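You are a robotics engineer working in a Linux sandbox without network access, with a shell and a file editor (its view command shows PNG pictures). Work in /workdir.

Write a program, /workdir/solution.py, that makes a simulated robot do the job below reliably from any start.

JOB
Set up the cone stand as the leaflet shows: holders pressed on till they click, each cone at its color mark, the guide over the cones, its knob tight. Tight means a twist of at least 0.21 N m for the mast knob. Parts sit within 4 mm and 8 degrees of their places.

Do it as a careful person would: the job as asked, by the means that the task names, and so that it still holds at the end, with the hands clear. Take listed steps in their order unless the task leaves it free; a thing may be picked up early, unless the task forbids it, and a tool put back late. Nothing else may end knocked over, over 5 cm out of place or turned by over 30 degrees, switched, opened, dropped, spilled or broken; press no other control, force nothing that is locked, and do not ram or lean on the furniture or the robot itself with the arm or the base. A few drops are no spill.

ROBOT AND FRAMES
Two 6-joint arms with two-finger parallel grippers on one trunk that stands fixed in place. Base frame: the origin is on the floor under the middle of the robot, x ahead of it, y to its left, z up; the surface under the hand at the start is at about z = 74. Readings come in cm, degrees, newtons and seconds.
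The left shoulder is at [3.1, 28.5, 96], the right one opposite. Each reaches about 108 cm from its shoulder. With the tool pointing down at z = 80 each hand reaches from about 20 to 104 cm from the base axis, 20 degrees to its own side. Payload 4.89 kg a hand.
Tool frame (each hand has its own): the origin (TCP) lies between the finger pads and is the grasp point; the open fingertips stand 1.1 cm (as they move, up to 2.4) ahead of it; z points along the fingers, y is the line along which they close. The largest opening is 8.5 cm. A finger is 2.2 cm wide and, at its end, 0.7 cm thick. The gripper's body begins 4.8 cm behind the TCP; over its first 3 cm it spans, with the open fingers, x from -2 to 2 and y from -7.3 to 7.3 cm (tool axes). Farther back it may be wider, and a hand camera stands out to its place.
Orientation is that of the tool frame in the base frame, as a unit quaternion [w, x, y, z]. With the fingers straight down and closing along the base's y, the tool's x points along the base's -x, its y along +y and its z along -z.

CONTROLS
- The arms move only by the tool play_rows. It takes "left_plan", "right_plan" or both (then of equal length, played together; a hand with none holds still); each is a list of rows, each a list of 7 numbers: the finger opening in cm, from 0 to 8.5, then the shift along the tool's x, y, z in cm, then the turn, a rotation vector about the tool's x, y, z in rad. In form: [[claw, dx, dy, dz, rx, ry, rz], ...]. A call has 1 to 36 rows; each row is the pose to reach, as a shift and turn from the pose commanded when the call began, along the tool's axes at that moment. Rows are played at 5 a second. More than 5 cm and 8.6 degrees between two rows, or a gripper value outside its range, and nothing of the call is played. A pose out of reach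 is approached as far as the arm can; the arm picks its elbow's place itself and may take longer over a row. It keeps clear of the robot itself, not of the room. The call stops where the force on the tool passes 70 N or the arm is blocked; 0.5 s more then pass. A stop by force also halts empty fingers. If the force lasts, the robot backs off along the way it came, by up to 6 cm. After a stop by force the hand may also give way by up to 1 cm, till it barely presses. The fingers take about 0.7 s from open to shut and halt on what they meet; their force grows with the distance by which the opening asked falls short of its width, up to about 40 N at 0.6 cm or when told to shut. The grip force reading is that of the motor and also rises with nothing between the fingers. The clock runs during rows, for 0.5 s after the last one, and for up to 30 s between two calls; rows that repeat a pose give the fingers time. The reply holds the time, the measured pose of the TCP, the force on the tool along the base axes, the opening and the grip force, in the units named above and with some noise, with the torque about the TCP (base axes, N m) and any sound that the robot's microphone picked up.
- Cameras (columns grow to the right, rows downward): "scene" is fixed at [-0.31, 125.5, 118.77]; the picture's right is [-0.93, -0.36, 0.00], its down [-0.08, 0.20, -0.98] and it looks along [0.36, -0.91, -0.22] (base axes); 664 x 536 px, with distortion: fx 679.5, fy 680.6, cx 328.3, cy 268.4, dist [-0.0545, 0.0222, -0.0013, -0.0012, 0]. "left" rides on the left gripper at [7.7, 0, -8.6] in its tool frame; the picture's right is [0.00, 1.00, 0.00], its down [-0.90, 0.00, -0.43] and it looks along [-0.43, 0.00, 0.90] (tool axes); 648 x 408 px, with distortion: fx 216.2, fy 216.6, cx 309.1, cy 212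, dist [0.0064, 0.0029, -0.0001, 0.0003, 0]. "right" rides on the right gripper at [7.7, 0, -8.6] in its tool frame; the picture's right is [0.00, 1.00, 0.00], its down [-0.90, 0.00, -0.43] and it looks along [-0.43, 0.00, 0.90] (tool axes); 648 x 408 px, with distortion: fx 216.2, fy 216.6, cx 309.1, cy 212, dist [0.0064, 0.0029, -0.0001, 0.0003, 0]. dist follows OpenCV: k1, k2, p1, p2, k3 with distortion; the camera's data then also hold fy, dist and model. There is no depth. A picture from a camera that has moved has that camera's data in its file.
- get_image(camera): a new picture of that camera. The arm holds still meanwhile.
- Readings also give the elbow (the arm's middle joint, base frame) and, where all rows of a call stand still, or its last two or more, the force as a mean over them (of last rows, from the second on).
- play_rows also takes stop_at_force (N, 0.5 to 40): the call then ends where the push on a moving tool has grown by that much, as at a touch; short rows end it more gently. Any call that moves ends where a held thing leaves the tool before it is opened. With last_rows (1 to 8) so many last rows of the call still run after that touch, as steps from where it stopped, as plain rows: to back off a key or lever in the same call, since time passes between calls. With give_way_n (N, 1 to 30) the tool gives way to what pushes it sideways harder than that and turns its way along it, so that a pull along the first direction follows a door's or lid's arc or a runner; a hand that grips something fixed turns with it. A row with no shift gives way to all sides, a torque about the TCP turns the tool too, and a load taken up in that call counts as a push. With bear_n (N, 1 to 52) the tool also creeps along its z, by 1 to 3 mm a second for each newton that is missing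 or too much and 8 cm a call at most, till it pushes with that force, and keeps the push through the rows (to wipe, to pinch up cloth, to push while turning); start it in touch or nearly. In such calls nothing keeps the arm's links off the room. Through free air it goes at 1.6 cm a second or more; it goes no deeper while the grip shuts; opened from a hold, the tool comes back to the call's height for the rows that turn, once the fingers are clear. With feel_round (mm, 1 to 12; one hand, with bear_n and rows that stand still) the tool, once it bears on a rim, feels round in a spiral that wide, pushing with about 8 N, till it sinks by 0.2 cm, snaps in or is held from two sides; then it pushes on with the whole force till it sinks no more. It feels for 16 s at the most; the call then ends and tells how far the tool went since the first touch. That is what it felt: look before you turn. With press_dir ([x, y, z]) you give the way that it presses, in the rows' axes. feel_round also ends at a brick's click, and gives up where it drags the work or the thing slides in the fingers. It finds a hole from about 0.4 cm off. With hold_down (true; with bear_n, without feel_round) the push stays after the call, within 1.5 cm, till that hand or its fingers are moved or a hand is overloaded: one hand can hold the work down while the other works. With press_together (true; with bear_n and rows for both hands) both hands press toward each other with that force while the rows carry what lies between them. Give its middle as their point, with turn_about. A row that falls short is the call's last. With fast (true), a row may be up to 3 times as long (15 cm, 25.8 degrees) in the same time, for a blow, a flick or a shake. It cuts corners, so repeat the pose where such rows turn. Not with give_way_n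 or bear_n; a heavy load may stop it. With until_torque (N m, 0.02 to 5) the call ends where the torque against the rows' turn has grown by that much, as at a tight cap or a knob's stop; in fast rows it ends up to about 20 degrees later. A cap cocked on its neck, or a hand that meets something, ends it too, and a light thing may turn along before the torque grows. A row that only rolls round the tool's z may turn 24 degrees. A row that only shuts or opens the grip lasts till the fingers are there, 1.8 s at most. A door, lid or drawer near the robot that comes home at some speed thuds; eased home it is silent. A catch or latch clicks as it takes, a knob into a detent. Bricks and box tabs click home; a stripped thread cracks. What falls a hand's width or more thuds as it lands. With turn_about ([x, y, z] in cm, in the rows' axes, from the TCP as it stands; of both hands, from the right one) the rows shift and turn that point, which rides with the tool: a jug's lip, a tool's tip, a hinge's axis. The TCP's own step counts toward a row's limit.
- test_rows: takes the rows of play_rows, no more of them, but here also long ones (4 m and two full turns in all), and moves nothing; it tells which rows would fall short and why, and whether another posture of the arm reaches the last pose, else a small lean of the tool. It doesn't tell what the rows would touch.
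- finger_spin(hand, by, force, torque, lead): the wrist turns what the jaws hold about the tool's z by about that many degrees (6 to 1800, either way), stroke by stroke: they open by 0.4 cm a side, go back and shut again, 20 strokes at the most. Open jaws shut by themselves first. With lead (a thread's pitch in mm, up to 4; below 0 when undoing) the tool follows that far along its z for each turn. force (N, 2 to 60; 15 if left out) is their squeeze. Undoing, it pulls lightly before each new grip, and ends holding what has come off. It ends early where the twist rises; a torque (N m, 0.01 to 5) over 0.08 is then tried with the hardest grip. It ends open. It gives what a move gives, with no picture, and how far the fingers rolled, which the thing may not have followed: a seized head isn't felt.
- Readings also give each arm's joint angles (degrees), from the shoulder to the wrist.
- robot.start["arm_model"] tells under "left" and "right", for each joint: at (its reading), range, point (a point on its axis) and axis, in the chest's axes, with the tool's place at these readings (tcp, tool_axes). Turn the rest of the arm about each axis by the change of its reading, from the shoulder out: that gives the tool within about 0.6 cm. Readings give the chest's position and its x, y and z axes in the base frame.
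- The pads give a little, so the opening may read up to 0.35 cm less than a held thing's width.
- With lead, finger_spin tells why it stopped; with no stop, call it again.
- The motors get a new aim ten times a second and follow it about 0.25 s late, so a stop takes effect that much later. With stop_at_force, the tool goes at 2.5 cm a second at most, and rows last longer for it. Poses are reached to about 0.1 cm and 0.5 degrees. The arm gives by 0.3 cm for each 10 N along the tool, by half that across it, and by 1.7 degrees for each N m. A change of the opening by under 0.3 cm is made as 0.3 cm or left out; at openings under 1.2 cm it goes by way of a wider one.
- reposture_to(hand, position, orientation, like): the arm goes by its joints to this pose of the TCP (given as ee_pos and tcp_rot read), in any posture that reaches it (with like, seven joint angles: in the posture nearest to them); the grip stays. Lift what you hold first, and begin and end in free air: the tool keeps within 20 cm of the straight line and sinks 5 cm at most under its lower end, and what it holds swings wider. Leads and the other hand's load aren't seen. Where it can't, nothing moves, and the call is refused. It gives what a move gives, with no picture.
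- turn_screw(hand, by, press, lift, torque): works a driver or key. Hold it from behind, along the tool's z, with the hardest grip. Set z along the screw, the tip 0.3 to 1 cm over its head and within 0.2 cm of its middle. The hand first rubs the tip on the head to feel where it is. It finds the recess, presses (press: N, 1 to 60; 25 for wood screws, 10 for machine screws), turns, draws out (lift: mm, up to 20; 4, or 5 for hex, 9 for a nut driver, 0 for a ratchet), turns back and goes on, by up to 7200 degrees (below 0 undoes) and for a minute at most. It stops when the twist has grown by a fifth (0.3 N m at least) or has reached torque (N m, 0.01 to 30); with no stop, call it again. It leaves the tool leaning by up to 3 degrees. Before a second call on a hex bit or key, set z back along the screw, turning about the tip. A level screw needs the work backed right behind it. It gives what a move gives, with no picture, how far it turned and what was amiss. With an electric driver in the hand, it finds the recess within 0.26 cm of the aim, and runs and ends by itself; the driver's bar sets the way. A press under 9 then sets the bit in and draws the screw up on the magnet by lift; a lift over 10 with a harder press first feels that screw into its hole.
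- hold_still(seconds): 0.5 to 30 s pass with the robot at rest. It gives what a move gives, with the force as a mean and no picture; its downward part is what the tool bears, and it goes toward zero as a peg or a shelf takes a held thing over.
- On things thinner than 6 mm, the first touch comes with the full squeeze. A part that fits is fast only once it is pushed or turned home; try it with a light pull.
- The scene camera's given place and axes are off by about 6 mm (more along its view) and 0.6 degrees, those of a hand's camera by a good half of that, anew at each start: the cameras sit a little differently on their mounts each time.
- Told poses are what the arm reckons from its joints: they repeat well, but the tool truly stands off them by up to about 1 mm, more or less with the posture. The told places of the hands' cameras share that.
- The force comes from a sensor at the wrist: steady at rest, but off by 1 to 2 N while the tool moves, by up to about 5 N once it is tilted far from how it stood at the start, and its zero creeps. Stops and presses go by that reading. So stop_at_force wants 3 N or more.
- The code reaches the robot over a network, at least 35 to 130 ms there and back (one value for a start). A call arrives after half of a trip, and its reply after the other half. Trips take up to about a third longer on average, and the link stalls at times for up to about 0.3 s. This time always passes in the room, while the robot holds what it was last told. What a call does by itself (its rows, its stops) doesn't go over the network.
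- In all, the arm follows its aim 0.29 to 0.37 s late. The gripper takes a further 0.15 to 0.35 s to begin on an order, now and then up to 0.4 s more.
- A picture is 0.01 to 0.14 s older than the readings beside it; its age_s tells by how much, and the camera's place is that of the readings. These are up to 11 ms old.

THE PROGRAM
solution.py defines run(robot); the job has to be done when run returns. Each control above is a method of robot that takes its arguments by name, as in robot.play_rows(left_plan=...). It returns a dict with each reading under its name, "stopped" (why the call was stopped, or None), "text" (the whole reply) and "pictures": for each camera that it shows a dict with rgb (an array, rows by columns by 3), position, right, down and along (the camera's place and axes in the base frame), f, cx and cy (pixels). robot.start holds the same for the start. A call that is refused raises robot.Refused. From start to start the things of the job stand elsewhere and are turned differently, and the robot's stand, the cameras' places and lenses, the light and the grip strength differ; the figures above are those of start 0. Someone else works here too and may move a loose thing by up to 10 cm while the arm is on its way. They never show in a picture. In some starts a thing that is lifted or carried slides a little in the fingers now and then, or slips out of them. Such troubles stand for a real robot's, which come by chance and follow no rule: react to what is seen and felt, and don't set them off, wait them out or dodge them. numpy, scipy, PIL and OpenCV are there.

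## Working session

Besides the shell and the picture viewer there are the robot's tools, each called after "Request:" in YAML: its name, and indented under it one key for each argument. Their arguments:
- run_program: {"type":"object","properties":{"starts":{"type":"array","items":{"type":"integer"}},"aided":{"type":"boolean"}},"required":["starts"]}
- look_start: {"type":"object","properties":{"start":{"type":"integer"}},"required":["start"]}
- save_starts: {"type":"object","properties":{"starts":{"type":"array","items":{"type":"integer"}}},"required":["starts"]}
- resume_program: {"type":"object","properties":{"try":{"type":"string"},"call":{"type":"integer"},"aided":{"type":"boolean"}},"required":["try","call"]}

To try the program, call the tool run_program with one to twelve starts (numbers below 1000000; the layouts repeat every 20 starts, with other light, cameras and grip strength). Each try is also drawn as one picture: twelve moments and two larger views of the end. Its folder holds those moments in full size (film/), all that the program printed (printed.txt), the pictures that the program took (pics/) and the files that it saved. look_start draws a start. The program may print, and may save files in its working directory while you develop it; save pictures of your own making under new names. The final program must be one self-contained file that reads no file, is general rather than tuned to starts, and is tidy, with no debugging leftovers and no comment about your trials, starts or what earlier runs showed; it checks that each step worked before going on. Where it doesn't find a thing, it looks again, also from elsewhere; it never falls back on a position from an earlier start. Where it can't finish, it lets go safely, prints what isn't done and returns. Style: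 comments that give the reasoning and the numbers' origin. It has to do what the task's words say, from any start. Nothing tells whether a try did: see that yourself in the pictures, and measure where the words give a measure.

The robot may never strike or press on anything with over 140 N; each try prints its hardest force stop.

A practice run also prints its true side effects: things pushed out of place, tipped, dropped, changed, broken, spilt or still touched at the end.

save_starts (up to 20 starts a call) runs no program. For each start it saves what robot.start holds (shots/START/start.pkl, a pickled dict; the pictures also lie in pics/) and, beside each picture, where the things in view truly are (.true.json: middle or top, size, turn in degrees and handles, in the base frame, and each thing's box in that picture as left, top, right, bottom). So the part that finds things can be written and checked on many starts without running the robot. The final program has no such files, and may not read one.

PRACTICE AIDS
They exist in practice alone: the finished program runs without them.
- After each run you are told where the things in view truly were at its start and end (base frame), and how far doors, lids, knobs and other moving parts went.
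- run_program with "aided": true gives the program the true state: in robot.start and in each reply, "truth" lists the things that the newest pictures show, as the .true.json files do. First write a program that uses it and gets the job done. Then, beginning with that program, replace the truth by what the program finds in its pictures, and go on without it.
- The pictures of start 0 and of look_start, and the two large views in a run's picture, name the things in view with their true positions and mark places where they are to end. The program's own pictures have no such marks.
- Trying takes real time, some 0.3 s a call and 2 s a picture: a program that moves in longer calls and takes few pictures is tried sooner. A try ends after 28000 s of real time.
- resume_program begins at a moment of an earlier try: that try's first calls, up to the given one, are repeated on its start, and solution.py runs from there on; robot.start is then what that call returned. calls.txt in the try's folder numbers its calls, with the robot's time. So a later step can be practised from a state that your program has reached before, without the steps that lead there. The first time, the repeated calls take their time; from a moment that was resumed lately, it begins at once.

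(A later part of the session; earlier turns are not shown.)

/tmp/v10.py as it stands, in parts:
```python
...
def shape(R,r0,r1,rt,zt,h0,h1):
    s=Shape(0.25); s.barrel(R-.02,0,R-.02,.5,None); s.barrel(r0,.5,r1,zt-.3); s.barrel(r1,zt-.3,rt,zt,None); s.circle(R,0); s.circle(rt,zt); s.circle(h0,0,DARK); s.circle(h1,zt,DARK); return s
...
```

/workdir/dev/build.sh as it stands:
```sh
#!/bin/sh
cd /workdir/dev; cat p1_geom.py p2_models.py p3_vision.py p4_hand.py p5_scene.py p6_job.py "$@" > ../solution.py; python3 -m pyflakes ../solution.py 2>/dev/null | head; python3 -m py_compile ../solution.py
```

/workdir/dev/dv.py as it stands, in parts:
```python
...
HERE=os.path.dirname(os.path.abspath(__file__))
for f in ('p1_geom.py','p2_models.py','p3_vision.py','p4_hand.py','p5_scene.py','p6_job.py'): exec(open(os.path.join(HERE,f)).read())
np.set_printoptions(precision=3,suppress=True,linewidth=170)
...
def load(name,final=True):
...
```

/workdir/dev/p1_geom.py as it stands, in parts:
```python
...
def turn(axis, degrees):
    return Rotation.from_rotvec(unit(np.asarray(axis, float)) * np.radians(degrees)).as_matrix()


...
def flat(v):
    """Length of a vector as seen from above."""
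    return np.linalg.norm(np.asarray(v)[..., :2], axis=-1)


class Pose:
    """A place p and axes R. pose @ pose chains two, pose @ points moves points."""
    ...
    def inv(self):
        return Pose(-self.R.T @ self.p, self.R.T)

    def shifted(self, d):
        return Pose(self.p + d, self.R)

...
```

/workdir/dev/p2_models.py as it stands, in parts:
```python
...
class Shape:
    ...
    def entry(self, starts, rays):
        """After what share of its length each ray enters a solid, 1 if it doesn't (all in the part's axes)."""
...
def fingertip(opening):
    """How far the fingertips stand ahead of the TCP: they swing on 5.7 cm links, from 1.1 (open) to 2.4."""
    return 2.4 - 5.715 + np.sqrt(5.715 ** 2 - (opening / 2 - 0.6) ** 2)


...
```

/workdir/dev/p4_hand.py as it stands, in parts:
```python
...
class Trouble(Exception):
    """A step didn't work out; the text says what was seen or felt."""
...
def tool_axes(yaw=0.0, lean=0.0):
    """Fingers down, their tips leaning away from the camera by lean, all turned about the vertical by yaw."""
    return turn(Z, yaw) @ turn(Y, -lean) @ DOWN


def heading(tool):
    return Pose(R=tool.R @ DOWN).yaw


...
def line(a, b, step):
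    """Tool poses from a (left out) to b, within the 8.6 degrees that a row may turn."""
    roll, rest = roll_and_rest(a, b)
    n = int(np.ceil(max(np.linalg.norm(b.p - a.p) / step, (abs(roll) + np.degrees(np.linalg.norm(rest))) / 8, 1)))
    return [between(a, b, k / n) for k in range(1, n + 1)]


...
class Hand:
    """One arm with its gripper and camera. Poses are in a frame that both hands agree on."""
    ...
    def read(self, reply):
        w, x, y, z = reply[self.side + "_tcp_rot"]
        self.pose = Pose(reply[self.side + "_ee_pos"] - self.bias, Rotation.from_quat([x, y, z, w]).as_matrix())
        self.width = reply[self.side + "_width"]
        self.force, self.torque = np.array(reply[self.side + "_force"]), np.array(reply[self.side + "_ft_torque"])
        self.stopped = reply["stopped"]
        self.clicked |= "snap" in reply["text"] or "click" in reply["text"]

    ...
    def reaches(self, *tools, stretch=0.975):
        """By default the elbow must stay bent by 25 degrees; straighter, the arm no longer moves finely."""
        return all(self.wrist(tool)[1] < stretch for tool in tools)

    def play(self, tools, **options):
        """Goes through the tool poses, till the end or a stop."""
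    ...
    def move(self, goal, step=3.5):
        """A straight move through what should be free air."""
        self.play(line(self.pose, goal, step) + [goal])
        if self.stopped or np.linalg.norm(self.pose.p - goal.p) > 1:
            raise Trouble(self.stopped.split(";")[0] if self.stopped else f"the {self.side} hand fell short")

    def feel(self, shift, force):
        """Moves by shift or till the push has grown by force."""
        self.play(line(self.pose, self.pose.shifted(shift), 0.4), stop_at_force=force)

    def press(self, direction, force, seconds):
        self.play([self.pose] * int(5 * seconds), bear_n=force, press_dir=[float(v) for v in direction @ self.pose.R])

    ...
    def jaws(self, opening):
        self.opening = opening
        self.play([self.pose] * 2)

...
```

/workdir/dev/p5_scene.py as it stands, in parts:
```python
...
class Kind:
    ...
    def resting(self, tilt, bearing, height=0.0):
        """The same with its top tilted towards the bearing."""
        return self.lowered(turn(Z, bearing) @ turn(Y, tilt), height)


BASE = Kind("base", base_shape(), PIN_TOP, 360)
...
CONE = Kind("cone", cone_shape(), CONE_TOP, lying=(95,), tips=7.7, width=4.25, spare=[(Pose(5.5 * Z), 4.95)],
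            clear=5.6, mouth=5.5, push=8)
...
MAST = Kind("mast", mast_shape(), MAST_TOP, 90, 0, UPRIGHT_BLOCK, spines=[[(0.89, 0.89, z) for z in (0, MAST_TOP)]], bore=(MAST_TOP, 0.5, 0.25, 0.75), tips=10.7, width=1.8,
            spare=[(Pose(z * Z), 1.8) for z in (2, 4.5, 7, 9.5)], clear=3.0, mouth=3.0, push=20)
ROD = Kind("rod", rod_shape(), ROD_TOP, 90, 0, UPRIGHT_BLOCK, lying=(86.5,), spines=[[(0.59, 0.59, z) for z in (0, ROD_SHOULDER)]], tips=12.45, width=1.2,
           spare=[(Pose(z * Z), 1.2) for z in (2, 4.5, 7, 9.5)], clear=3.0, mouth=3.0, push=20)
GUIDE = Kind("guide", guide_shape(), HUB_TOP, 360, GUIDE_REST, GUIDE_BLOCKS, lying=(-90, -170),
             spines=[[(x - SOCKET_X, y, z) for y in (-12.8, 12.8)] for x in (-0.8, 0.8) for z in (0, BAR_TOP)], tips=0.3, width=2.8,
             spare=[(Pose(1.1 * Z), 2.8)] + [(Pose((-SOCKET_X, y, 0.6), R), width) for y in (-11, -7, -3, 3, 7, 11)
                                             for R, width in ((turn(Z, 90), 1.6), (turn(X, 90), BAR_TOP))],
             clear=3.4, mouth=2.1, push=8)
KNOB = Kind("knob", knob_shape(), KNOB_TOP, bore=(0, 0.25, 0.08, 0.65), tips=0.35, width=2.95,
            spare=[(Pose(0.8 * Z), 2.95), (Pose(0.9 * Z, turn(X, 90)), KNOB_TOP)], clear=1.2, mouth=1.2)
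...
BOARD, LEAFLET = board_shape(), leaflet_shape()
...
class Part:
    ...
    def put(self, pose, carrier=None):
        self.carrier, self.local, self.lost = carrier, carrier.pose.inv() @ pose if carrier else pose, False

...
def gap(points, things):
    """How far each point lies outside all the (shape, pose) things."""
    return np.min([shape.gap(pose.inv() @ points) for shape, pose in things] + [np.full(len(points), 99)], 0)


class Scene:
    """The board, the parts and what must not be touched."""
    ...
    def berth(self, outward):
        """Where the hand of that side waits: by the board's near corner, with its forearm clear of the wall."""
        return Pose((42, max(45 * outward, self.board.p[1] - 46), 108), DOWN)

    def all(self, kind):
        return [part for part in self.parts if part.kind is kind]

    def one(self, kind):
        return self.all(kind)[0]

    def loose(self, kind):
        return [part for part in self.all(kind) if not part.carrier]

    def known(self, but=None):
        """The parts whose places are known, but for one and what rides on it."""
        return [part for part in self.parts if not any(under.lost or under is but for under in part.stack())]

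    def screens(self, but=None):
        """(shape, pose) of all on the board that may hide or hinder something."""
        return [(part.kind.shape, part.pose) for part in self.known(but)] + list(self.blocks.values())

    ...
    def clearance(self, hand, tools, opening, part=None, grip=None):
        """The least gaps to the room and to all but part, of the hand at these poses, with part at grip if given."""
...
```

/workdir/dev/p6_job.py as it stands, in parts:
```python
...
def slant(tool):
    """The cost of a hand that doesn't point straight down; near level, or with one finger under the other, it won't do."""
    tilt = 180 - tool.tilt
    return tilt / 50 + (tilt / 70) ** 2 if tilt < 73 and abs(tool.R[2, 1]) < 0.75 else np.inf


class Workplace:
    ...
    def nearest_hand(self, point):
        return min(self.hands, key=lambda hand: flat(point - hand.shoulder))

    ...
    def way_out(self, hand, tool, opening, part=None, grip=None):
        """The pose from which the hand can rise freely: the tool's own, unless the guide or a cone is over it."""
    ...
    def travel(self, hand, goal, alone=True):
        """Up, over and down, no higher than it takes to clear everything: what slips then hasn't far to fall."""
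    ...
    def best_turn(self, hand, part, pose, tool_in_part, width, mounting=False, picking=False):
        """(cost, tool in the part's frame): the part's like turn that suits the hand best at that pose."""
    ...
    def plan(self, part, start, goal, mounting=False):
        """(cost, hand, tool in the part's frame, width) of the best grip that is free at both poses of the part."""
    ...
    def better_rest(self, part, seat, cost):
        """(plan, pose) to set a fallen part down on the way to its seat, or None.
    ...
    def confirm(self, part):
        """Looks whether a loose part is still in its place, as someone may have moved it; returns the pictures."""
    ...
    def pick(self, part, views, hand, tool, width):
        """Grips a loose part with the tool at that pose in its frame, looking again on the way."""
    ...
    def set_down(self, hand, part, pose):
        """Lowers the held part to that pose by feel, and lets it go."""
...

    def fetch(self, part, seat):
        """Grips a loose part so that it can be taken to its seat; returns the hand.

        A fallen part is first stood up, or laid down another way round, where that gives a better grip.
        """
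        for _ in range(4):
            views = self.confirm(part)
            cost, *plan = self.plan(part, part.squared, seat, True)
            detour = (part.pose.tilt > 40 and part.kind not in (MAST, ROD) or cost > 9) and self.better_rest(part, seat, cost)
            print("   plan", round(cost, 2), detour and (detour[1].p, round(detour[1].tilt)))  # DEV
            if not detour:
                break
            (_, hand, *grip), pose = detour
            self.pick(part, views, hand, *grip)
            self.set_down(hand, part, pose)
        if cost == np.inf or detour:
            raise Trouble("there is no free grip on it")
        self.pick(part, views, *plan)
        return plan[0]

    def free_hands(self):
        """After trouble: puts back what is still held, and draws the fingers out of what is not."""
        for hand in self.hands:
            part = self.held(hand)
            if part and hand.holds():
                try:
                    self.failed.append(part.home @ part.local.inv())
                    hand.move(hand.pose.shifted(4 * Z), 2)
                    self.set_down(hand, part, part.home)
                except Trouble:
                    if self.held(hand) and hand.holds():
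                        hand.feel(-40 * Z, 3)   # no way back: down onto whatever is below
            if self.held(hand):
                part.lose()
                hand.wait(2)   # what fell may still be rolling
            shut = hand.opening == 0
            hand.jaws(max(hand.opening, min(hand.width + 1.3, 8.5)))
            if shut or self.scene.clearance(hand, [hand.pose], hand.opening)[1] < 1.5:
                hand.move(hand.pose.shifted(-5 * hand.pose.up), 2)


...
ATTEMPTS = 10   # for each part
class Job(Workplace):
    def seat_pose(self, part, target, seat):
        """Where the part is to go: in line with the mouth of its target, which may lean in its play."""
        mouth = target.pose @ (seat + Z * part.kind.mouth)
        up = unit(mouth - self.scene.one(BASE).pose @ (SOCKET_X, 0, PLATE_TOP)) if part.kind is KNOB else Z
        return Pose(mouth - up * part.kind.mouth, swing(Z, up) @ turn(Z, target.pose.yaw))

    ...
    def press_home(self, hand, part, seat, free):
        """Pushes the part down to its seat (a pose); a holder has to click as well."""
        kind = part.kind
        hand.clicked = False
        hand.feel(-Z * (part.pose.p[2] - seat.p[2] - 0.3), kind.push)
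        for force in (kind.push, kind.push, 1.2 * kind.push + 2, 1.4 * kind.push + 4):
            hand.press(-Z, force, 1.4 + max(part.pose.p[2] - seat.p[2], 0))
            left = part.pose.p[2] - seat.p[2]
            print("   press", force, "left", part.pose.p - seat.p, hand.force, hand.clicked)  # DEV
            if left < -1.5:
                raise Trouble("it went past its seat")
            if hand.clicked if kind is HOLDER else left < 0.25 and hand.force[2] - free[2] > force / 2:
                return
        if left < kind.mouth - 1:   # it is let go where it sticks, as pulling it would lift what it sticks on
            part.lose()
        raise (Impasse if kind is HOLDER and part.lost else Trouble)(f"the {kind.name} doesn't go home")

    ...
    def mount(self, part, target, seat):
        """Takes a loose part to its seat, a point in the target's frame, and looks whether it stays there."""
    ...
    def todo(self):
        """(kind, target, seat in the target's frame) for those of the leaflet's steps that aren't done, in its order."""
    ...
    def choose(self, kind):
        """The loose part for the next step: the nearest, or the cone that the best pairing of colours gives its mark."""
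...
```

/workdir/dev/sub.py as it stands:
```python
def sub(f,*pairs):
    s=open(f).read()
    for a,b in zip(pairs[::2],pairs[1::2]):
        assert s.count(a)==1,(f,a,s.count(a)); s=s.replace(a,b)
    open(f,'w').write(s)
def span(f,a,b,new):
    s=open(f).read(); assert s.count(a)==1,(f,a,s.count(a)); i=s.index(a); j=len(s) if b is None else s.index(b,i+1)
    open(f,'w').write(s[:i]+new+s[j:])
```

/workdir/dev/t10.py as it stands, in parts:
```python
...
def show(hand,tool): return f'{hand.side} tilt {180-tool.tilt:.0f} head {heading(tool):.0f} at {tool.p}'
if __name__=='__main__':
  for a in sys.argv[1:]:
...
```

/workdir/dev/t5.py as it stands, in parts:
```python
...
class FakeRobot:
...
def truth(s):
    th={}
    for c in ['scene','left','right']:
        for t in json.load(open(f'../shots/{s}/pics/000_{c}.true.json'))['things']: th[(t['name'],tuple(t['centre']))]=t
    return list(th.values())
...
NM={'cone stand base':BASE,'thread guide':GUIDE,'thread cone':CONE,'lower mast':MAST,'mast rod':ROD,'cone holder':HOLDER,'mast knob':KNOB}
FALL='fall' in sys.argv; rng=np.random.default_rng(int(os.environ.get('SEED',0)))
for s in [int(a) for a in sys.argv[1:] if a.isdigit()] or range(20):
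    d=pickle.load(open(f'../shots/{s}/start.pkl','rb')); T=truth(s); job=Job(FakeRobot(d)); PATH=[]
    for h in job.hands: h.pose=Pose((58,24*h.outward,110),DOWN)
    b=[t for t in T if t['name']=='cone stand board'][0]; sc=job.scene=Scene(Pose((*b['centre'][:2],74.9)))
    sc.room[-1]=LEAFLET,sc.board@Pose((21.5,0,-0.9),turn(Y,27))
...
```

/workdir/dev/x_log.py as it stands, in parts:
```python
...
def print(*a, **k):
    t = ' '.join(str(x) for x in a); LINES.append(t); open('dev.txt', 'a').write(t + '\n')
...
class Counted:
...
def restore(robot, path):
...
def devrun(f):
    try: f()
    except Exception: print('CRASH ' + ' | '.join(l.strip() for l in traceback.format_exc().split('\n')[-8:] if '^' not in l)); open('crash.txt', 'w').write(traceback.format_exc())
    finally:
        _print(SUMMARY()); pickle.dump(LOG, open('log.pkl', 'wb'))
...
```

```bash
cd /workdir/dev; cat p4_hand.py; cat x_drop.py k6.py; cd ../runs/038_start47; grep -n "^Trouble" -B8 -A6 dev.txt | cut -c1-200 | head -70
```

```text
# ---------------------------------------------------------------- the hands

DOWN = np.diag([-1.0, 1.0, -1.0])   # fingers straight down, the camera on the robot's side


class Trouble(Exception):
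    """A step didn't work out; the text says what was seen or felt."""


class Impasse(Exception):
    """Trouble that another try wouldn't mend."""


def tool_axes(yaw=0.0, lean=0.0):
    """Fingers down, their tips leaning away from the camera by lean, all turned about the vertical by yaw."""
    return turn(Z, yaw) @ turn(Y, -lean) @ DOWN


def heading(tool):
    return Pose(R=tool.R @ DOWN).yaw


def roll_and_rest(a, b):
    """The turn from tool pose a to b: about the vertical (by way of heading 0, not through the wrist's stop), and the rest."""
    roll = heading(b) - heading(a)
    return roll, rotvec(a.R.T @ turn(Z, -roll) @ b.R)


def between(a, b, t):
    roll, rest = roll_and_rest(a, b)
    return Pose(a.p + t * (b.p - a.p), turn(Z, t * roll) @ a.R @ Rotation.from_rotvec(t * rest).as_matrix())


def line(a, b, step):
    """Tool poses from a (left out) to b, within the 8.6 degrees that a row may turn."""
    roll, rest = roll_and_rest(a, b)
    n = int(np.ceil(max(np.linalg.norm(b.p - a.p) / step, (abs(roll) + np.degrees(np.linalg.norm(rest))) / 8, 1)))
    return [between(a, b, k / n) for k in range(1, n + 1)]


def hand_balls(opening):
    """Balls (x, y, z, radius in the tool frame) that enclose the fingers, the body, the camera and the wrist."""
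    tip, w = fingertip(opening), opening / 2
    balls = [(0, 0, -8, 4.2), (0, 0, -12, 4.5), (0, 0, -17, 5.0), (0, 0, -24.2, 6.5),
             (8.2, 0, -9.7, 3.2), (4.5, 0, -12, 2.5), (-4.5, 0, -12, 2.0)]
    for s in (1, -1):
        balls += [(x, s * (w + y), tip, 0.05) for x in (-1.1, 0, 1.1) for y in (0, 0.7)]
        balls += [(x, s * (w + 0.4), tip - z, 0.7) for x in (-0.6, 0.6) for z in (0.9, 1.8)]
        balls += [(0, s * (w + 0.7), tip - 3, 1.4), (0, s * (w + 1.3), tip - 5, 2.0), (0, s * (w + 1.0), -6, 2.3)]
    return np.array(balls, float)


FOREARM_RADII = (6, 7.5, 6, 6, 6)   # of the balls about Hand.forearm


class Hand:
    """One arm with its gripper and camera. Poses are in a frame that both hands agree on."""

    def __init__(self, robot, side):
        self.robot, self.side = robot, side
        self.outward = 1 if side == "left" else -1
        self.shoulder = np.add(robot.start["chest position"], robot.start["arm_model"][side]["point"][0])
        self.mount = Pose()          # the error of the camera's mount
        self.bias = np.zeros(3)      # what this arm reads more than the common frame
        self.opening = 8.5           # as asked; width is as measured
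        self.gripped = 0.0           # the width at the last grip
        self.clicked = False         # whether a click was heard since this was last cleared
        self.read(robot.start)
        self.picture = robot.start["pictures"][side]              # the latest
        self.eye = self.pose.inv() @ camera_pose(self.picture)    # the camera in the tool frame

    def read(self, reply):
        w, x, y, z = reply[self.side + "_tcp_rot"]
        self.pose = Pose(reply[self.side + "_ee_pos"] - self.bias, Rotation.from_quat([x, y, z, w]).as_matrix())
        self.width = reply[self.side + "_width"]
        self.force, self.torque = np.array(reply[self.side + "_force"]), np.array(reply[self.side + "_ft_torque"])
        self.stopped = reply["stopped"]
        self.clicked |= "snap" in reply["text"] or "click" in reply["text"]

    def wrist(self, tool):
        """The middle of the joint that ends the forearm, and the share of the arm's length that it takes.

        From arm_model: the last two axes meet 24.2 behind the TCP, 13.4 inward of the arm's plane and
        10 from that joint; upper arm and forearm are 81.7 together.
        """
        w = tool.p - 24.2 * tool.up - self.shoulder
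        bearing = np.arctan2(w[1], w[0]) + self.outward * np.arcsin(min(13.4 / flat(w), 1))
        across = np.array([-np.sin(bearing), np.cos(bearing), 0])
        link = unit(np.cross(across, tool.up))
        joint = w + 10 * link - (w @ across) * across
        rolled_too_far = max(angle(link, tool.R[:, 0]), abs(heading(tool) - np.degrees(bearing))) > 160   # stops: 175
        return self.shoulder + joint, np.inf if rolled_too_far else np.linalg.norm(joint) / 81.7

    def forearm(self, tool):
        """Points from the wrist up the forearm (39.2 long), with the elbow raised on the upper arm (42.5)."""
        joint = self.wrist(tool)[0]
        span = joint - self.shoulder
        length = min(np.linalg.norm(span), 81.6)
        bend = np.degrees(np.arccos((length ** 2 + 39.2 ** 2 - 42.5 ** 2) / (2 * length * 39.2)))
        return [(tool.p - 24.2 * tool.up + joint) / 2, *(joint - np.outer((0, 9, 17, 25), turn(np.cross(Z, span), bend) @ unit(span)))]

    def reaches(self, *tools, stretch=0.975):
        """By default the elbow must stay bent by 25 degrees; straighter, the arm no longer moves finely."""
        return all(self.wrist(tool)[1] < stretch for tool in tools)

    def play(self, tools, **options):
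        """Goes through the tool poses, till the end or a stop."""
        per_call = 36 if abs(heading(tools[-1]) - heading(self.pose)) < 150 else 18   # rotation vectors end at 180
        for first in range(0, len(tools), per_call):
            steps = [self.pose.inv() @ tool for tool in tools[first:first + per_call]]
            rows = [[float(v) for v in (self.opening, *step.p, *rotvec(step.R))] for step in steps]
            try:
                self.read(self.robot.play_rows(**{self.side + "_plan": rows}, **options))
            except self.robot.Refused as refusal:
                raise Trouble(f"a move was refused ({refusal})") from refusal
            if self.stopped:
                return

    def move(self, goal, step=3.5):
        """A straight move through what should be free air."""
        self.play(line(self.pose, goal, step) + [goal])
        if self.stopped or np.linalg.norm(self.pose.p - goal.p) > 1:
            raise Trouble(self.stopped.split(";")[0] if self.stopped else f"the {self.side} hand fell short")

    def feel(self, shift, force):
        """Moves by shift or till the push has grown by force."""
        self.play(line(self.pose, self.pose.shifted(shift), 0.4), stop_at_force=force)

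    def press(self, direction, force, seconds):
        self.play([self.pose] * int(5 * seconds), bear_n=force, press_dir=[float(v) for v in direction @ self.pose.R])

    def relax(self, free):
        """Gives way till the force is that of free air, so that the hand doesn't spring when it lets go."""
        for _ in range(5):
            load = self.force - free
            if np.linalg.norm(load) < 2.5:
                return
            along = load @ self.pose.up * self.pose.up   # the arm gives 0.03 cm/N along the tool, half of that across
            self.play(line(self.pose, self.pose.shifted(0.02 * (load + along)), 1))

    def jaws(self, opening):
        self.opening = opening
        self.play([self.pose] * 2)

    def holds(self):
        return self.opening == 0 and abs(self.width - self.gripped) < 0.7

    def wait(self, seconds):
        self.read(self.robot.hold_still(seconds=seconds))

    def view_from(self, tool):
        return View(self.picture, tool @ self.eye, self.mount, (gripper_shape(self.width), tool))

    def look(self):
        """The camera's axes are told more finely than the tool's, the tool's place more truly than the camera's."""
        self.picture = self.robot.get_image(camera=self.side)["pictures"][self.side]
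        self.pose = Pose(self.pose.p, camera_pose(self.picture).R @ self.eye.R.T)
        return self.view_from(self.pose)

# ---- DEV: drops of my own making, to exercise the recovery
DROPS = dict(holder=1, cone=1, mast=1, rod=1, guide=1, knob=1)
SEED = 2
_S = {}
_pick0 = Workplace.pick
def _pick(self, part, views, hand, *a):
    hand.drop_in = None
    _pick0(self, part, views, hand, *a)
    if 'rng' not in _S: _S['rng'] = np.random.default_rng([SEED, int(abs(self.scene.board.p[1]) * 1000)])
    rng, name = _S['rng'], part.kind.name
    left = len(self.scene.loose(part.kind)) + 1
    if part.home.tilt < 20 and DROPS.get(name, 0) > 0 and rng.random() < DROPS[name] / left:
        hand.drop_in = int(rng.integers(2, {'holder': 16, 'cone': 18, 'mast': 14, 'rod': 22, 'guide': 24, 'knob': 30}[name])); hand.drop_name = name
Workplace.pick = _pick
_move0 = Hand.move
def _move(self, goal, step=3.5):
    n = getattr(self, 'drop_in', None)
    if n is not None and self.opening == 0:
        tools = line(self.pose, goal, step) + [goal]
        if n < len(tools):
            steps = [self.pose.inv() @ t for t in (tools + [goal] * 3)[:n + 3]]
            rows = [[float(v) for v in (0 if k < n else self.width + 0.9, *s.p, *rotvec(s.R))] for k, s in enumerate(steps)]
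            self.read(self.robot.play_rows(**{self.side + "_plan": rows})); self.jaws(0)
            self.drop_in = None; DROPS[self.drop_name] -= 1
            raise Trouble(f'DROPPED at {np.round(self.pose.p)}')
        self.drop_in -= len(tools)
    _move0(self, goal, step)
Hand.move = _move
_feel0 = Hand.feel
def _feel(self, *a):
    self.drop_in = None; _feel0(self, *a)
Hand.feel = _feel

def run(robot):
    def f():
        job = restore(Counted(robot, 572), '/workdir/runs/029_start0/snap_572.pkl')
        sc = job.scene; job.hands[0].gripped = 2.8
        job.recover(sc.one(GUIDE), sc.one(ROD), np.array((0, 0, COLLAR_TOP), float)); rest_of(job)
    devrun(f)
43-   truth holder off [-0.  0. -0.] tilt 18 at [66.5, -31.8, 76.9]
44-   take_stock ['cone', 'cone', 'cone'] True 214 s
45-SNAP mount holder call 67 cpu 236
46-MOUNT holder [76.714 -9.496 74.912]
47-   track holder 0.85 [76.72  -9.484 74.91 ] -0.3 0.0 20
48-   plan 1.38 False
49-   pick holder left heading -30 lean 10 tool tilt 10
50-   track holder 0.52 [76.727 -9.477 74.884] -0.3 0.0 20
51:Trouble with the holder: it was gone when the hand got there.
52-SNAP free_hands  call 76 cpu 241
53-   track mast 0.89 [ 82.397 -10.739  74.891] -0.9 0.1 25
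54-   ends True 1.98 0.54 22
55-   ends True 1.85 0.58 23
56-   ends True 1.24 0.72 24
57-   ends True 1.27 0.76 25
--
200-   grip rod [0.75 0.73 0.75 0.58 0.51] pad [0.022 0.018 0.006] foot [0.031 0.043 0.001] rot [-0.01   0.042  0.182] w 1.2 87
201-   measure base 0.85 moved [-0.007  0.024  0.   ] top [76.824 11.312 82.413] yaw -0.4 tilt 0.1 87
202-   measure mast 0.92 moved [-0.055 -0.005 -0.004] top [83.167 11.266 90.422] yaw 0.0 tilt 0.1 87
203-   peck 0 sunk 0.99 off [0.057 0.008] [ 2.1  2.4 -0.9] None
204-   press 20 left [0.079 0.069 0.344] [ 2.2  2.2 19. ] False
205-   press 20 left [0.089 0.046 0.344] [ 2.2  2.1 18.6] False
206-   press 26.0 left [0.215 0.116 0.329] [ 2.1  2.2 25.9] False
207-   press 32.0 left [0.201 0.122 0.316] [ 2.4  2.4 31.6] False
208:Trouble with the rod: the rod doesn't go home.
209-SNAP free_hands  call 380 cpu 270
210:Trouble with the rod: the right hand fell short.
211-SNAP free_hands  call 383 cpu 270
212-   measure base 0.79 moved [ 0.105 -0.052  0.002] top [76.93  11.26  82.415] yaw -0.3 tilt 0.1 89
213-   measure base 0.79 moved [-0.001 -0.001  0.001] top [76.929 11.259 82.416] yaw -0.3 tilt 0.1 89
214-   measure cone 0.73 moved [-0.15   0.066  0.001] top [76.755  7.469 88.316] yaw -0.3 tilt 0.3 89
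215-   measure base 0.79 moved [-0.    -0.     0.001] top [76.93  11.259 82.417] yaw -0.3 tilt 0.1 89
216-   measure cone 0.77 moved [ 0.01   0.053 -0.032] top [76.726  0.133 88.27 ] yaw -0.4 tilt 0.5 89
--
245-   ends False 0.0 0.44 106
246-   plan 1.72 False
247-   pick knob left heading 0 lean 10 tool tilt 10
248-   track knob 0.85 [57.053 -6.097 74.874] -0.3 0.0 106
249-   ends False 0.03 0.64 107
250-   ends False 0.0 0.75 106
251-   track knob 0.75 [57.027 -6.122 74.87 ] -0.3 0.0 108
252-   ends False -0.04 1.03 108
253:Trouble with the knob: stopped in row 6 (left hand): the held thing left the tool.
254-SNAP free_hands  call 479 cpu 282
255-   measure base 0.8 moved [ 0.04  -0.017 -0.003] top [76.926 11.293 82.438] yaw -0.5 tilt 0.2 111
256-   measure base 0.8 moved [ 0.001  0.001 -0.003] top [76.927 11.294 82.435] yaw -0.5 tilt 0.2 111
257-   measure cone 0.77 moved [-0.003 -0.021 -0.009] top [76.731  7.501 88.333] yaw -0.5 tilt 0.2 111
258-   measure base 0.8 moved [ 0.001 -0.001 -0.003] top [76.929 11.293 82.432] yaw -0.5 tilt 0.2 111
259-   measure cone 0.79 moved [0.013 0.009 0.013] top [76.713  0.199 88.318] yaw -0.5 tilt 0.5 111
```

```bash
cd /workdir/dev; cat > t12.py <<'E'
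# offline: parts that have rolled or slid against something - is there any grip?
src=open('t5.py').read().split("FALL='fall'")[0]; exec(src)
rng=np.random.default_rng(int(os.environ.get('SEED',0)))
def setup(s):
    d=pickle.load(open(f'../shots/{s}/start.pkl','rb')); T=truth(s); job=Job(FakeRobot(d))
    b=[t for t in T if t['name']=='cone stand board'][0]; sc=job.scene=Scene(Pose((*b['centre'][:2],74.9)))
    for h in job.hands: h.pose=sc.berth(h.outward)
    sc.room[-1]=LEAFLET,sc.board@Pose((21.5,0,-0.9),turn(Y,27))
    for t in T:
        k=NM.get(t['name'])
        if k:
            p=[p for p in sc.all(k) if p.lost][0]
            p.put(Pose((*t['centre'][:2],74.9+k.rest),turn(Z,t['yaw']+90 if k.period else 0))@Pose(({BASE:-1.75,GUIDE:2.9}.get(k,0),0,0)))
            if k.blocks: sc.blocks[k]=k.blocks,p.pose
    if sc.one(KNOB).lost: sc.one(KNOB).put(sc.board@Pose((-8,-20,0)))
    return job
def advance(job,n):
    sc=job.scene
    for _ in range(n):
        kind,target,seat=job.todo()[0]; part=sc.loose(kind)[0]; part.seat=Pose(seat); part.put(target.pose@part.seat,target)
    kind,target,seat=job.todo()[0]; part=sc.loose(kind)[0]
    return part,job.seat_pose(part,target,np.array(seat,float))
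def dense(kind):
    h=kind.shape.hull; i,j=rng.integers(0,len(h),(2,1500)); t=rng.random(1500)[:,None]; p=np.vstack([h,h[i]*t+h[j]*(1-t)])
    return p[kind.shape.gap(p)<0.1]
def case(s,n):
    job=setup(s); sc=job.scene; part,sp=advance(job,n); kind=part.kind; pts=dense(kind); things=sc.screens(part)+sc.room[2:]
    for _ in range(300):
        c=part.middle+rng.random()*(sp.p-part.middle)+rng.normal(0,4,3); c[2]=74.9
        a=rng.random()*360; pose=kind.resting(-170 if kind is GUIDE else rng.choice([0,180]) if kind is KNOB else kind.lying[0],a).shifted(c)
        if gap(pose@pts,things).min()<0.1: continue
        d=turn(Z,a+rng.choice([-90,90])+rng.normal(0,15))@X
        for _ in range(60):
            g=gap(pose@pts,things).min()
            if g<0.03: break
            pose=pose.shifted(d*min(g,0.3))
        q=sc.board.inv()@pose@(0,0,kind.top/2)
        if g<0.03 and abs(q[0])<15 and abs(q[1])<45: part.put(pose); return job,part,sp
def grips(job,part):
    return next((True for c,tool,w in part.kind.holds for hand in job.hands if job.best_turn(hand,part,part.squared,tool,w,picking=True)[1] is not None),False)
if __name__=='__main__' and 'stats' in sys.argv:
    for name,ns in (('holder',range(4)),('cone',range(4,8)),('mast',[8]),('rod',[9]),('guide',[10]),('knob',[11])):
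        if name not in sys.argv: continue
        out=[];t=time.time()
        for i in range(40):
            r=case(i%20,rng.choice(ns))
            if not r: continue
            job,part,sp=r; sc=job.scene; pts=part.pose@dense(part.kind)
            names=[(p.kind.name+('*' if p.mounted else ''),(p.kind.shape,p.pose)) for p in sc.known(part)]+[(k.name+'-block',b) for k,b in sc.blocks.items()]+[('room',b) for b in sc.room[2:]]
            who=min(names,key=lambda x:gap(pts,[x[1]]).min())[0]
            out.append((who,grips(job,part)))
        print(name,{w:f'{sum(g for x,g in out if x==w)}/{sum(x==w for x,g in out)}' for w in set(x for x,_ in out)},round(time.time()-t),'s',flush=True)
E
(OMP_NUM_THREADS=1 timeout 560 python3 t12.py stats cone holder guide > /tmp/o1.txt 2>&1 &); OMP_NUM_THREADS=1 timeout 560 python3 t12.py stats mast rod knob; sleep 20; cat /tmp/o1.txt
```

```text
mast {'base': '18/24', 'knob': '2/2', 'mast-block': '14/14'} 18 s
rod {'base': '12/16', 'rod-block': '13/13', 'mast-block': '10/11'} 17 s
knob {'base': '25/26', 'rod-block': '2/2', 'guide-block': '7/7', 'mast-block': '3/5'} 41 s
holder {'base': '10/10', 'holder': '5/5', 'guide': '3/3', 'rod-block': '6/6', 'guide-block': '2/2', 'knob': '10/10', 'mast-block': '4/4'} 25 s
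cone {'guide': '6/6', 'room': '3/4', 'base': '17/17', 'cone': '13/13'} 27 s
guide {'guide-block': '31/31', 'base': '7/7'} 25 s
```

```bash
cd /workdir/dev; sed -n 1,135p p2_models.py; grep -n "def fingertip" -A8 p2_models.py; ls /workdir/runs/038_start48/*.pkl; head -c 600 /workdir/runs/038_start48/calls.txt; sed -n 345,352p /workdir/runs/038_start48/calls.txt | cut -c1-150
```

```text
# ---------------------------------------------------------------- shapes of the kit

BRIGHT, DARK, EITHER = 1, -1, 0   # how the inner side of an edge compares with the outer side


def moved_edges(edges, pose):
    return np.hstack([pose @ edges[:, :3], edges[:, 3:6] @ pose.R.T, edges[:, 6:9] @ pose.R.T, edges[:, 9:]])


class Shape:
    """The edges of a part that show in a picture, and convex solids that say what it hides.

    Its origin is the middle of its foot, z is up, and x points to the back of the stand.
    """

    def __init__(self, spacing=0.3):
        self.spacing = spacing
        self.edges = np.zeros((0, 10))   # point, tangent, outward direction, polarity
        self.barrels = []                # round flanks, whose outline depends on the viewpoint
        self.solids = []                 # each an array of planes n . x <= d
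        self.hull = np.zeros((0, 3))     # points about 1.5 cm apart along the solids' borders
        self.off_foot = self             # how it looks when it is tipped over or in the air

    def _add(self, points, tangents, outward, polarity):
        columns = [np.broadcast_to(a, points.shape) for a in (points, tangents, outward)]
        self.edges = np.vstack([self.edges, np.hstack([*columns, np.full((len(points), 1), polarity)])])

    def _border(self, a, b):
        self.hull = np.unique(np.vstack([self.hull, np.linspace(a, b, 2 + int(np.linalg.norm(b - a) / 1.5))]), axis=0)

    def line(self, a, b, outward, polarity=EITHER):
        a, b = np.array(a, float), np.array(b, float)
        n = max(3, int(np.linalg.norm(b - a) / self.spacing))
        margin = min(0.2 / np.linalg.norm(b - a), 0.25)   # corners are blurred, so keep off them
        self._add(a + np.linspace(margin, 1 - margin, n)[:, None] * (b - a), unit(b - a), outward, polarity)

    def outline(self, corners, z, polarity=EITHER):
        """A level polygon, corners counter-clockwise."""
        for a, b in zip(corners, corners[1:] + corners[:1]):
            self.line((*a, z), (*b, z), unit(np.array([b[1] - a[1], a[0] - b[0], 0.0])), polarity)

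    def circle(self, radius, z, polarity=EITHER, at=(0, 0)):
        a = np.linspace(0, 2 * np.pi, max(16, int(2 * np.pi * radius / self.spacing)), endpoint=False)
        out = np.stack([np.cos(a), np.sin(a), 0 * a], 1)
        self._add(out * radius + (*at, z), np.cross(Z, out), out, polarity)

    def solid(self, corners, z0, z1):
        planes = [(0, 0, 1, z1), (0, 0, -1, -z0)]
        for a, b in zip(corners, corners[1:] + corners[:1]):
            n = unit(np.array([b[1] - a[1], a[0] - b[0]], float))
            planes.append((*n, 0, n @ a))
            for ends in (((*a, z0), (*b, z0)), ((*a, z1), (*b, z1)), ((*a, z0), (*a, z1))):
                self._border(*np.array(ends, float))
        self.solids.append(np.array(planes, float))

    def prism(self, corners, z0, z1, top=EITHER, foot=None, uprights=None):
        """A solid with its top edges and, where a polarity is given, its foot and upright edges."""
        self.solid(corners, z0, z1)
        self.outline(corners, z1, top)
        if foot is not None:
            self.outline(corners, z0, foot)
        if uprights is not None:
            for c in corners:
                self.line((*c, z0), (*c, z1), unit(np.append(c - np.mean(corners, 0), 0)), uprights)

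    def barrel(self, r0, z0, r1, z1, polarity=EITHER, at=(0, 0)):
        """A round solid from radius r0 at height z0 to r1 at z1; polarity None leaves its outline out."""
        a = np.linspace(0, 2 * np.pi, 16, endpoint=False)
        n = unit(np.stack([np.cos(a), np.sin(a), np.full(16, (r0 - r1) / (z1 - z0))], 1))
        foot = np.stack([np.cos(a), np.sin(a), 0 * a], 1) * r0 * np.cos(np.pi / 16) + (*at, z0)
        self.solids.append(np.vstack([np.c_[n, (n * foot).sum(1)], (0, 0, 1, z1), (0, 0, -1, -z0)]))
        for out in np.stack([np.cos(a), np.sin(a), 0 * a], 1)[::2]:
            self._border(out * r0 + (*at, z0), out * r1 + (*at, z1))
        if polarity is not None:
            self.barrels.append((r0, z0, r1, z1, polarity, at))

    def join(self, other, pose):
        """Adds another shape that stands upright at that pose."""
        z = pose.p[2]
        self.edges = np.vstack([self.edges, moved_edges(other.edges, pose)])
        self.hull = np.vstack([self.hull, pose @ other.hull])
        self.barrels += [(r0, z0 + z, r1, z1 + z, polarity, (pose @ (*at, 0))[:2]) for r0, z0, r1, z1, polarity, at in other.barrels]
        for planes in other.solids:
            normals = planes[:, :3] @ pose.R.T
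            self.solids.append(np.c_[normals, planes[:, 3] + normals @ pose.p])

    @cached_property
    def ball(self):
        """Middle and radius of a ball round the solids."""
        middle = (self.hull.min(0) + self.hull.max(0)) / 2
        return middle, np.linalg.norm(self.hull - middle, axis=1).max()

    def edges_from(self, eye):
        """All edges, with the outlines of the round flanks as seen from eye (in the part's axes)."""
        found = [self.edges]
        for r0, z0, r1, z1, polarity, at in self.barrels:
            e = eye - (*at, 0)
            grazing = (r0 + (r1 - r0) * (e[2] - z0) / (z1 - z0)) / max(flat(e), 1e-6)
            if abs(grazing) < 0.95:
                t = np.linspace(0.08, 0.92, max(3, int((z1 - z0) / self.spacing)))[:, None]
                for a in np.arctan2(e[1], e[0]) + np.arccos(grazing) * np.array([1, -1]):
                    out = np.array([np.cos(a), np.sin(a), 0])
                    low, high = out * r0 + (*at, z0), out * r1 + (*at, z1)
                    rest = np.r_[unit(high - low), out, polarity]
                    found.append(np.hstack([low + t * (high - low), np.tile(rest, (len(t), 1))]))
        return np.vstack(found)

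    def entry(self, starts, rays):
        """After what share of its length each ray enters a solid, 1 if it doesn't (all in the part's axes)."""
        first = np.ones(len(rays))
        for planes in self.solids:
            rate = rays @ planes[:, :3].T
            rate = np.where(np.abs(rate) < 1e-9, 1e-9, rate)
            t = (planes[:, 3] - 0.015 - starts @ planes[:, :3].T) / rate   # 0.015: a part's own edges stay visible
            enter = np.where(rate < 0, t, 0).max(1)
            first = np.where(enter < np.minimum(np.where(rate > 0, t, 1).min(1), first), enter, first)
        return first

    def hides(self, eye, points):
        """Which of the points lie behind one of the solids, seen from eye (all in the part's axes)."""
        rays, (middle, radius) = points - eye, self.ball
        tangent = np.sum((middle - eye) ** 2) - radius ** 2
        if tangent > 0 and (unit(rays) @ (middle - eye) < np.sqrt(tangent)).all():   # all rays pass its ball
            return np.zeros(len(points), bool)
        return self.entry(eye, rays) < 1

    def gap(self, points):
        """How far the points lie outside the solids; near corners this errs on the small side."""
        return np.min([(points @ planes[:, :3].T - planes[:, 3]).max(1) for planes in self.solids], 0)


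def rectangle(x0, x1, y0, y1):
    return [(x0, y0), (x1, y0), (x1, y1), (x0, y1)]


271:def fingertip(opening):
272-    """How far the fingertips stand ahead of the TCP: they swing on 5.7 cm links, from 1.1 (open) to 2.4."""
273-    return 2.4 - 5.715 + np.sqrt(5.715 ** 2 - (opening / 2 - 0.6) ** 2)
274-
275-
276-@lru_cache(8)
277-def gripper_shape(opening):
278-    """Solids for what the hand hides from its own camera; on the large side, as edges close to it mislead."""
279-    s, tip, w = Shape(), fingertip(opening), opening / 2
/workdir/runs/038_start48/log.pkl
/workdir/runs/038_start48/snap_112.pkl
/workdir/runs/038_start48/snap_160.pkl
/workdir/runs/038_start48/snap_182.pkl
/workdir/runs/038_start48/snap_202.pkl
/workdir/runs/038_start48/snap_231.pkl
/workdir/runs/038_start48/snap_259.pkl
/workdir/runs/038_start48/snap_286.pkl
/workdir/runs/038_start48/snap_302.pkl
/workdir/runs/038_start48/snap_337.pkl
/workdir/runs/038_start48/snap_349.pkl
/workdir/runs/038_start48/snap_367.pkl
/workdir/runs/038_start48/snap_379.pkl
/workdir/runs/038_start48/snap_397.pkl
/workdir/runs/038_start48/snap_409.pkl
/workdir/runs/038_start48/snap_427.pkl
/workdir/runs/038_start48/snap_439.pkl
/workdir/runs/038_start48/snap_457.pkl
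/workdir/runs/038_start48/snap_470.pkl
/workdir/runs/038_start48/snap_488.pkl
/workdir/runs/038_start48/snap_501.pkl
/workdir/runs/038_start48/snap_519.pkl
/workdir/runs/038_start48/snap_532.pkl
/workdir/runs/038_start48/snap_550.pkl
/workdir/runs/038_start48/snap_562.pkl
/workdir/runs/038_start48/snap_580.pkl
/workdir/runs/038_start48/snap_592.pkl
/workdir/runs/038_start48/snap_67.pkl
/workdir/runs/038_start48/snap_94.pkl
1 1.7 s play_rows
2 3.5 s play_rows
3 3.6 s get_image
4 3.8 s get_image
5 7.3 s play_rows
6 8.4 s play_rows
7 10.8 s play_rows
8 11.9 s play_rows
9 12.1 s get_image
10 16.1 s play_rows
11 17.3 s play_rows
12 17.4 s get_image
13 21.0 s play_rows
14 22.1 s play_rows
15 22.3 s get_image
16 23.4 s play_rows
17 27.2 s play_rows
18 28.3 s play_rows
19 28.4 s get_image
20 32.2 s play_rows
21 33.4 s play_rows
22 33.5 s get_image
23 36.7 s play_rows
24 37.8 s play_rows
25 38.0 s get_image
26 42.4 s play_rows
27 44.5 s play_rows
28 45.7 s play_rows
29 45.9 s get_image
30 47.8 s play_rows
31 49.0 s play_345 636.2 s get_image
346 637.4 s play_rows
347 639.5 s play_rows
348 640.6 s play_rows
349 640.8 s get_image
350 672.3 s play_rows
351 673.9 s play_rows
352 676.3 s play_rows
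```

```bash
cd /workdir/dev; python3 - <<'E'
from sub import *
span('p6_job.py','    def fetch(self','    def free_hands(','''    def drag(self, part):
        """Draws a part that no finger fits beside towards the open, with the shut fingertips pressed on its top."""
        scene, shape, pose = self.scene, part.kind.shape, part.pose
        points, others = pose @ shape.hull, scene.screens(part) + scene.room[2:]
        aside = np.array([(x, y, 0) for x in range(-12, 13) for y in range(-12, 13)]) / 4
        starts = points.mean(0) + aside + 20 * Z
        tops = starts - np.outer(shape.entry(pose.inv() @ starts, np.tile(-40 * Z @ pose.R, (len(starts), 1))), 40 * Z)
        top, options = tops[np.argmax(tops[:, 2] - 0.25 * flat(aside))], []
        for shift in (3.5 * turn(Z, a) @ X for a in range(0, 360, 30)):
            gaps = [gap(points + t * shift, others + scene.room[:1]).min() for t in np.linspace(0, 1, 6)]
            if min(gaps) < gaps[0] - 0.3 or shift[0] < -0.1 and points[:, 0].min() < scene.board.p[0] - 10:
                continue   # it would run into something, or near the table's edge
            roomy = np.minimum(gap(points + shift, others), 4).mean()
            for hand, yaw, lean in itertools.product(self.hands, range(-90, 91, 45), range(-40, 41, 20)):
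                R = tool_axes(yaw, lean)   # the tips' lowest edge is set on it; a little behind, as what rolls lags
                tool = Pose(top - shift / 8 - R @ (-1.1 * np.sign(np.round(R[2, 0], 3)), 0, fingertip(0)), R)
                options.append((roomy - slant(tool) - abs(yaw) / 300 - 0.2 * (hand is not self.nearest_hand(top)), hand, tool, shift))
        for _, hand, tool, shift in sorted(options, key=lambda option: -option[0]):
            tools = [tool.shifted(step) for step in (0 * Z, shift / 2, shift, 3 * Z, shift + 3 * Z)]
            free = hand.reaches(*tools, stretch=0.988) and min(scene.clearance(hand, tools, 0, part)) > 0.4
            if free and all(self.way_out(hand, tool, 0) for tool in tools[3:]):
                break
        else:
            raise Trouble("there is no room to grip it or to draw it out")
        print("   drag", hand.side, top, shift, "heading", round(heading(tool)), "tilt", round(180 - tool.tilt))  # DEV
        hand.jaws(0)
        self.travel(hand, tools[3])
        hand.feel(-3.6 * Z, 3)
        hand.play(line(hand.pose, hand.pose.shifted(shift), 0.25), **hand.bearing(-Z, 4))
        print("   dragged", hand.pose.p - tool.p, hand.force, hand.stopped)  # DEV
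        hand.move(hand.pose.shifted(3 * Z), 1.5)
        hand.jaws(8.5 if scene.clearance(hand, [hand.pose], 8.5)[1] > 1 else 1.5)
        part.put(pose.shifted(0.75 * shift))

    def fetch(self, part, seat):
        """Grips a loose part so that it can be taken to its seat; returns the hand.

        A fallen part is first stood up, or laid down another way round, where that gives a better grip.
        """
        for _ in range(6):
            views = self.confirm(part)
            cost, *plan = self.plan(part, part.squared, seat, True)
            detour = (part.pose.tilt > 40 and part.kind not in (MAST, ROD) or cost > 9) and self.better_rest(part, seat, cost)
            print("   plan", round(cost, 2), detour and (detour[1].p, round(detour[1].tilt)))  # DEV
            if detour:
                (_, hand, *grip), pose = detour
                self.pick(part, views, hand, *grip)
                self.set_down(hand, part, pose)
            elif cost == np.inf:
                self.drag(part)
            else:
                self.pick(part, views, *plan)
                return plan[0]
        raise Trouble("there is no free grip on it")

''')
sub('p4_hand.py','''    def press(self, direction, force, seconds):
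        self.play([self.pose] * int(5 * seconds), bear_n=force, press_dir=[float(v) for v in direction @ self.pose.R])
''','''    def press(self, force, tools):
        """Bears down with that force while it goes through the tool poses."""
        self.play(tools, bear_n=force, press_dir=[float(v) for v in -Z @ self.pose.R])
''')
sub('p6_job.py','hand.play(line(hand.pose, hand.pose.shifted(shift), 0.25), **hand.bearing(-Z, 4))','hand.press(4, line(hand.pose, hand.pose.shifted(shift), 0.25))',
 'hand.press(-Z, force, 1.4 + max(part.pose.p[2] - seat.p[2], 0))','hand.press(force, [hand.pose] * int(7 + 5 * max(part.pose.p[2] - seat.p[2], 0)))   # a second more for each cm left')
E
grep -n "\.press(" p*.py
cat > k6.py <<'E'

def run(robot):
    def f():
        job = restore(Counted(robot, 337), '/workdir/runs/038_start48/snap_337.pkl')
        def chroma(c): c = np.exp(c) - 5; return c - c.mean()
        job.marks = [chroma(c) for c in job.marks]
        for p in job.scene.all(CONE): p.colour = chroma(p.colour)
        global ATTEMPTS; ATTEMPTS = 3
        kind, target, seat = job.todo()[0]
        job.mount(job.choose(kind), target, np.array(seat, float)); print('DONE')
    devrun(f)
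E
cat > /tmp/d1.py <<'E'
import os,sys; os.chdir('/workdir/dev'); __file__='/workdir/dev/dv.py'
exec(open('t12.py').read())
Hand.jaws=lambda s,o:(setattr(s,'opening',o),setattr(s,'width',o)); Hand.feel=lambda s,sh,f:setattr(s,'pose',s.pose.shifted(sh*3/3.6)); Hand.press=lambda s,f,t:setattr(s,'pose',t[-1])
PATH=[]
for name,ns in (('cone',range(4,8)),('mast',[8]),('rod',[9]),('knob',[11])):
    for i in range(40):
        r=case(i%20,rng.choice(ns))
        if not r or grips(*r[:2]): continue
        job,part,sp=r; t=time.time(); print(name,i%20,job.scene.one(BASE).pose.inv()@part.middle,round(part.pose.tilt))
        try:
            for n in range(1,4):
                with contextlib.redirect_stdout(io.StringIO()) as o: job.drag(part)
                print('  ',o.getvalue().split('\n')[0])
                if grips(job,part): break
            print('   ->',n,grips(job,part),round(time.time()-t))
        except Trouble as e: print('   FAIL',e)
E
./build.sh x_log.py k6.py; timeout 550 python3 /tmp/d1.py
```

```text
p6_job.py:406:        hand.press(4, line(hand.pose, hand.pose.shifted(shift), 0.25))
p6_job.py:547:            hand.press(force, [hand.pose] * int(7 + 5 * max(part.pose.p[2] - seat.p[2], 0)))   # a second more for each cm left
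cone 3 [-7.313 34.067  2.488] 95
      drag left [58.561 31.535 79.756] [-1.75  -3.031  0.   ] heading 0 tilt 0
   -> 1 True 0
cone 14 [ 9.582 32.797  2.488] 95
      drag left [70.729 26.2   79.756] [-3.5  0.   0. ] heading -45 tilt 20
   -> 1 True 3
mast 5 [ 8.357 -7.99   0.89 ] 90
      drag left [69.267  4.496 76.665] [ 3.031 -1.75   0.   ] heading 0 tilt 20
   -> 1 True 0
mast 7 [ 7.762 -8.408  0.89 ] 90
   FAIL there is no room to grip it or to draw it out
mast 15 [9.912 3.187 0.89 ] 90
      drag left [86.162  9.187 76.665] [1.75  3.031 0.   ] heading -90 tilt 40
   -> 1 True 0
mast 8 [  7.411 -10.028   0.89 ] 90
      drag right [68.886 -6.425 76.665] [3.5 0.  0. ] heading -45 tilt 20
   -> 1 True 0
mast 11 [  9.73  -25.592   0.89 ] 90
      drag right [ 80.88  -20.192  76.665] [-3.5  0.   0. ] heading -45 tilt 20
      drag right [ 78.255 -20.192  76.665] [-3.5  0.   0. ] heading -45 tilt 20
   -> 2 True 1
mast 17 [ 8.032 -8.954  0.89 ] 90
      drag left [74.682  2.046 76.665] [3.5 0.  0. ] heading -45 tilt 20
   -> 1 True 0
mast 19 [ 8.757 -7.173  0.89 ] 90
      drag right [84.607 -7.573 76.665] [ 3.031 -1.75   0.   ] heading -90 tilt 20
   -> 1 True 0
rod 18 [ 7.635 -9.217  1.064] 86
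      drag right [82.736 -2.174 77.504] [3.5 0.  0. ] heading -90 tilt 20
   -> 1 True 0
rod 1 [ 7.621 -9.168  1.064] 86
      drag right [ 67.489 -11.316  77.505] [3.5 0.  0. ] heading 0 tilt 20
   -> 1 True 0
knob 2 [  2.572 -21.495   0.915] 180
      drag right [74.097 -8.478 76.715] [-3.5  0.   0. ] heading 0 tilt 20
   -> 1 True 1
```

Request:
resume_program:
  try: "038_start48"
  call: 337
  aided: true

```text
start 48: the program ran to its end; ended at 994 s after 122 calls; force stops 0; side effects: none; picture: runs/039_start48/film.png
truly, at the start (base frame, cm): cone stand base middle [63.4, 3.7, 78.7], turned -91.0 degrees; thread cone middle [63.3, 41.6, 80.6], turned 68.0 degrees; thread cone middle [50.9, 30.0, 80.6], turned -94.0 degrees; thread cone middle [59.1, 29.8, 80.6], turned -86.0 degrees; thread cone middle [49.0, 40.2, 80.6], turned 114.0 degrees; lower mast middle [67.1, -18.4, 81.9], turned -91.0 degrees; mast rod middle [67.0, -26.4, 82.7], turned -91.0 degrees; thread guide middle [47.8, 3.9, 77.0], turned -91.0 degrees; cone holder middle [43.8, -22.6, 77.1], turned -1.0 degrees; cone holder middle [46.4, -31.6, 77.1], turned 89.0 degrees; cone holder middle [60.5, -21.4, 77.1], turned -74.0 degrees; cone holder middle [63.2, -33.5, 77.1], turned -133.0 degrees; mast knob middle [49.0, -16.5, 75.8], turned 40.0 degrees; cone stand board middle [56.8, 3.8, 75.6], turned -91.0 degrees; cone stand leaflet middle [90.4, -1.4, 87.3], turned -94.0 degrees
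truly, at the end (base frame, cm): cone stand base middle [63.4, 3.9, 78.7], turned -91.0 degrees; thread cone middle [63.7, 27.9, 77.1], turned -32.0 degrees; thread cone middle [51.0, 30.0, 80.6], turned -94.0 degrees; thread cone middle [59.1, 29.9, 80.6], turned -85.0 degrees; thread cone middle [49.0, 40.2, 80.6], turned 114.0 degrees; lower mast middle [67.1, -18.4, 81.9], turned -91.0 degrees; mast rod middle [67.0, -26.4, 82.7], turned -91.0 degrees; thread guide middle [47.8, 3.9, 77.0], turned -91.0 degrees; cone holder middle [61.6, 7.6, 78.8], turned 60.0 degrees; cone holder middle [61.4, -7.3, 78.8], turned 135.0 degrees; cone holder middle [61.8, 15.1, 78.7], turned -74.0 degrees; cone holder middle [61.5, 0.1, 78.8], turned -133.0 degrees; mast knob middle [49.0, -16.5, 75.8], turned 40.0 degrees; cone stand board middle [56.8, 3.8, 75.6], turned -91.0 degrees; cone stand leaflet middle [90.4, -1.4, 87.3], turned -94.0 degrees; yellow t-shirt middle [90.9, 56.5, 77.6], its own corners (two of the hem, then the upper outer ends) [[90.4, 64.4, 74.5], [91.3, 57.2, 74.5], [81.1, 51.6, 74.5], [98.6, 62.0, 74.5]], the middle of its top edge [88.6, 48.1, 74.9], 21% lying open
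pecks 
CRASH File "solution.py", line 2060, in g | return f(self, *a, **k) | File "solution.py", line 1875, in mount | hand = self.fetch(part, self.seat_pose(part, target, seat)) | File "solution.py", line 1681, in fetch | raise Trouble("there is no free grip on it") | <run_path>.Trouble: there is no free grip on it |  cpu 293
```

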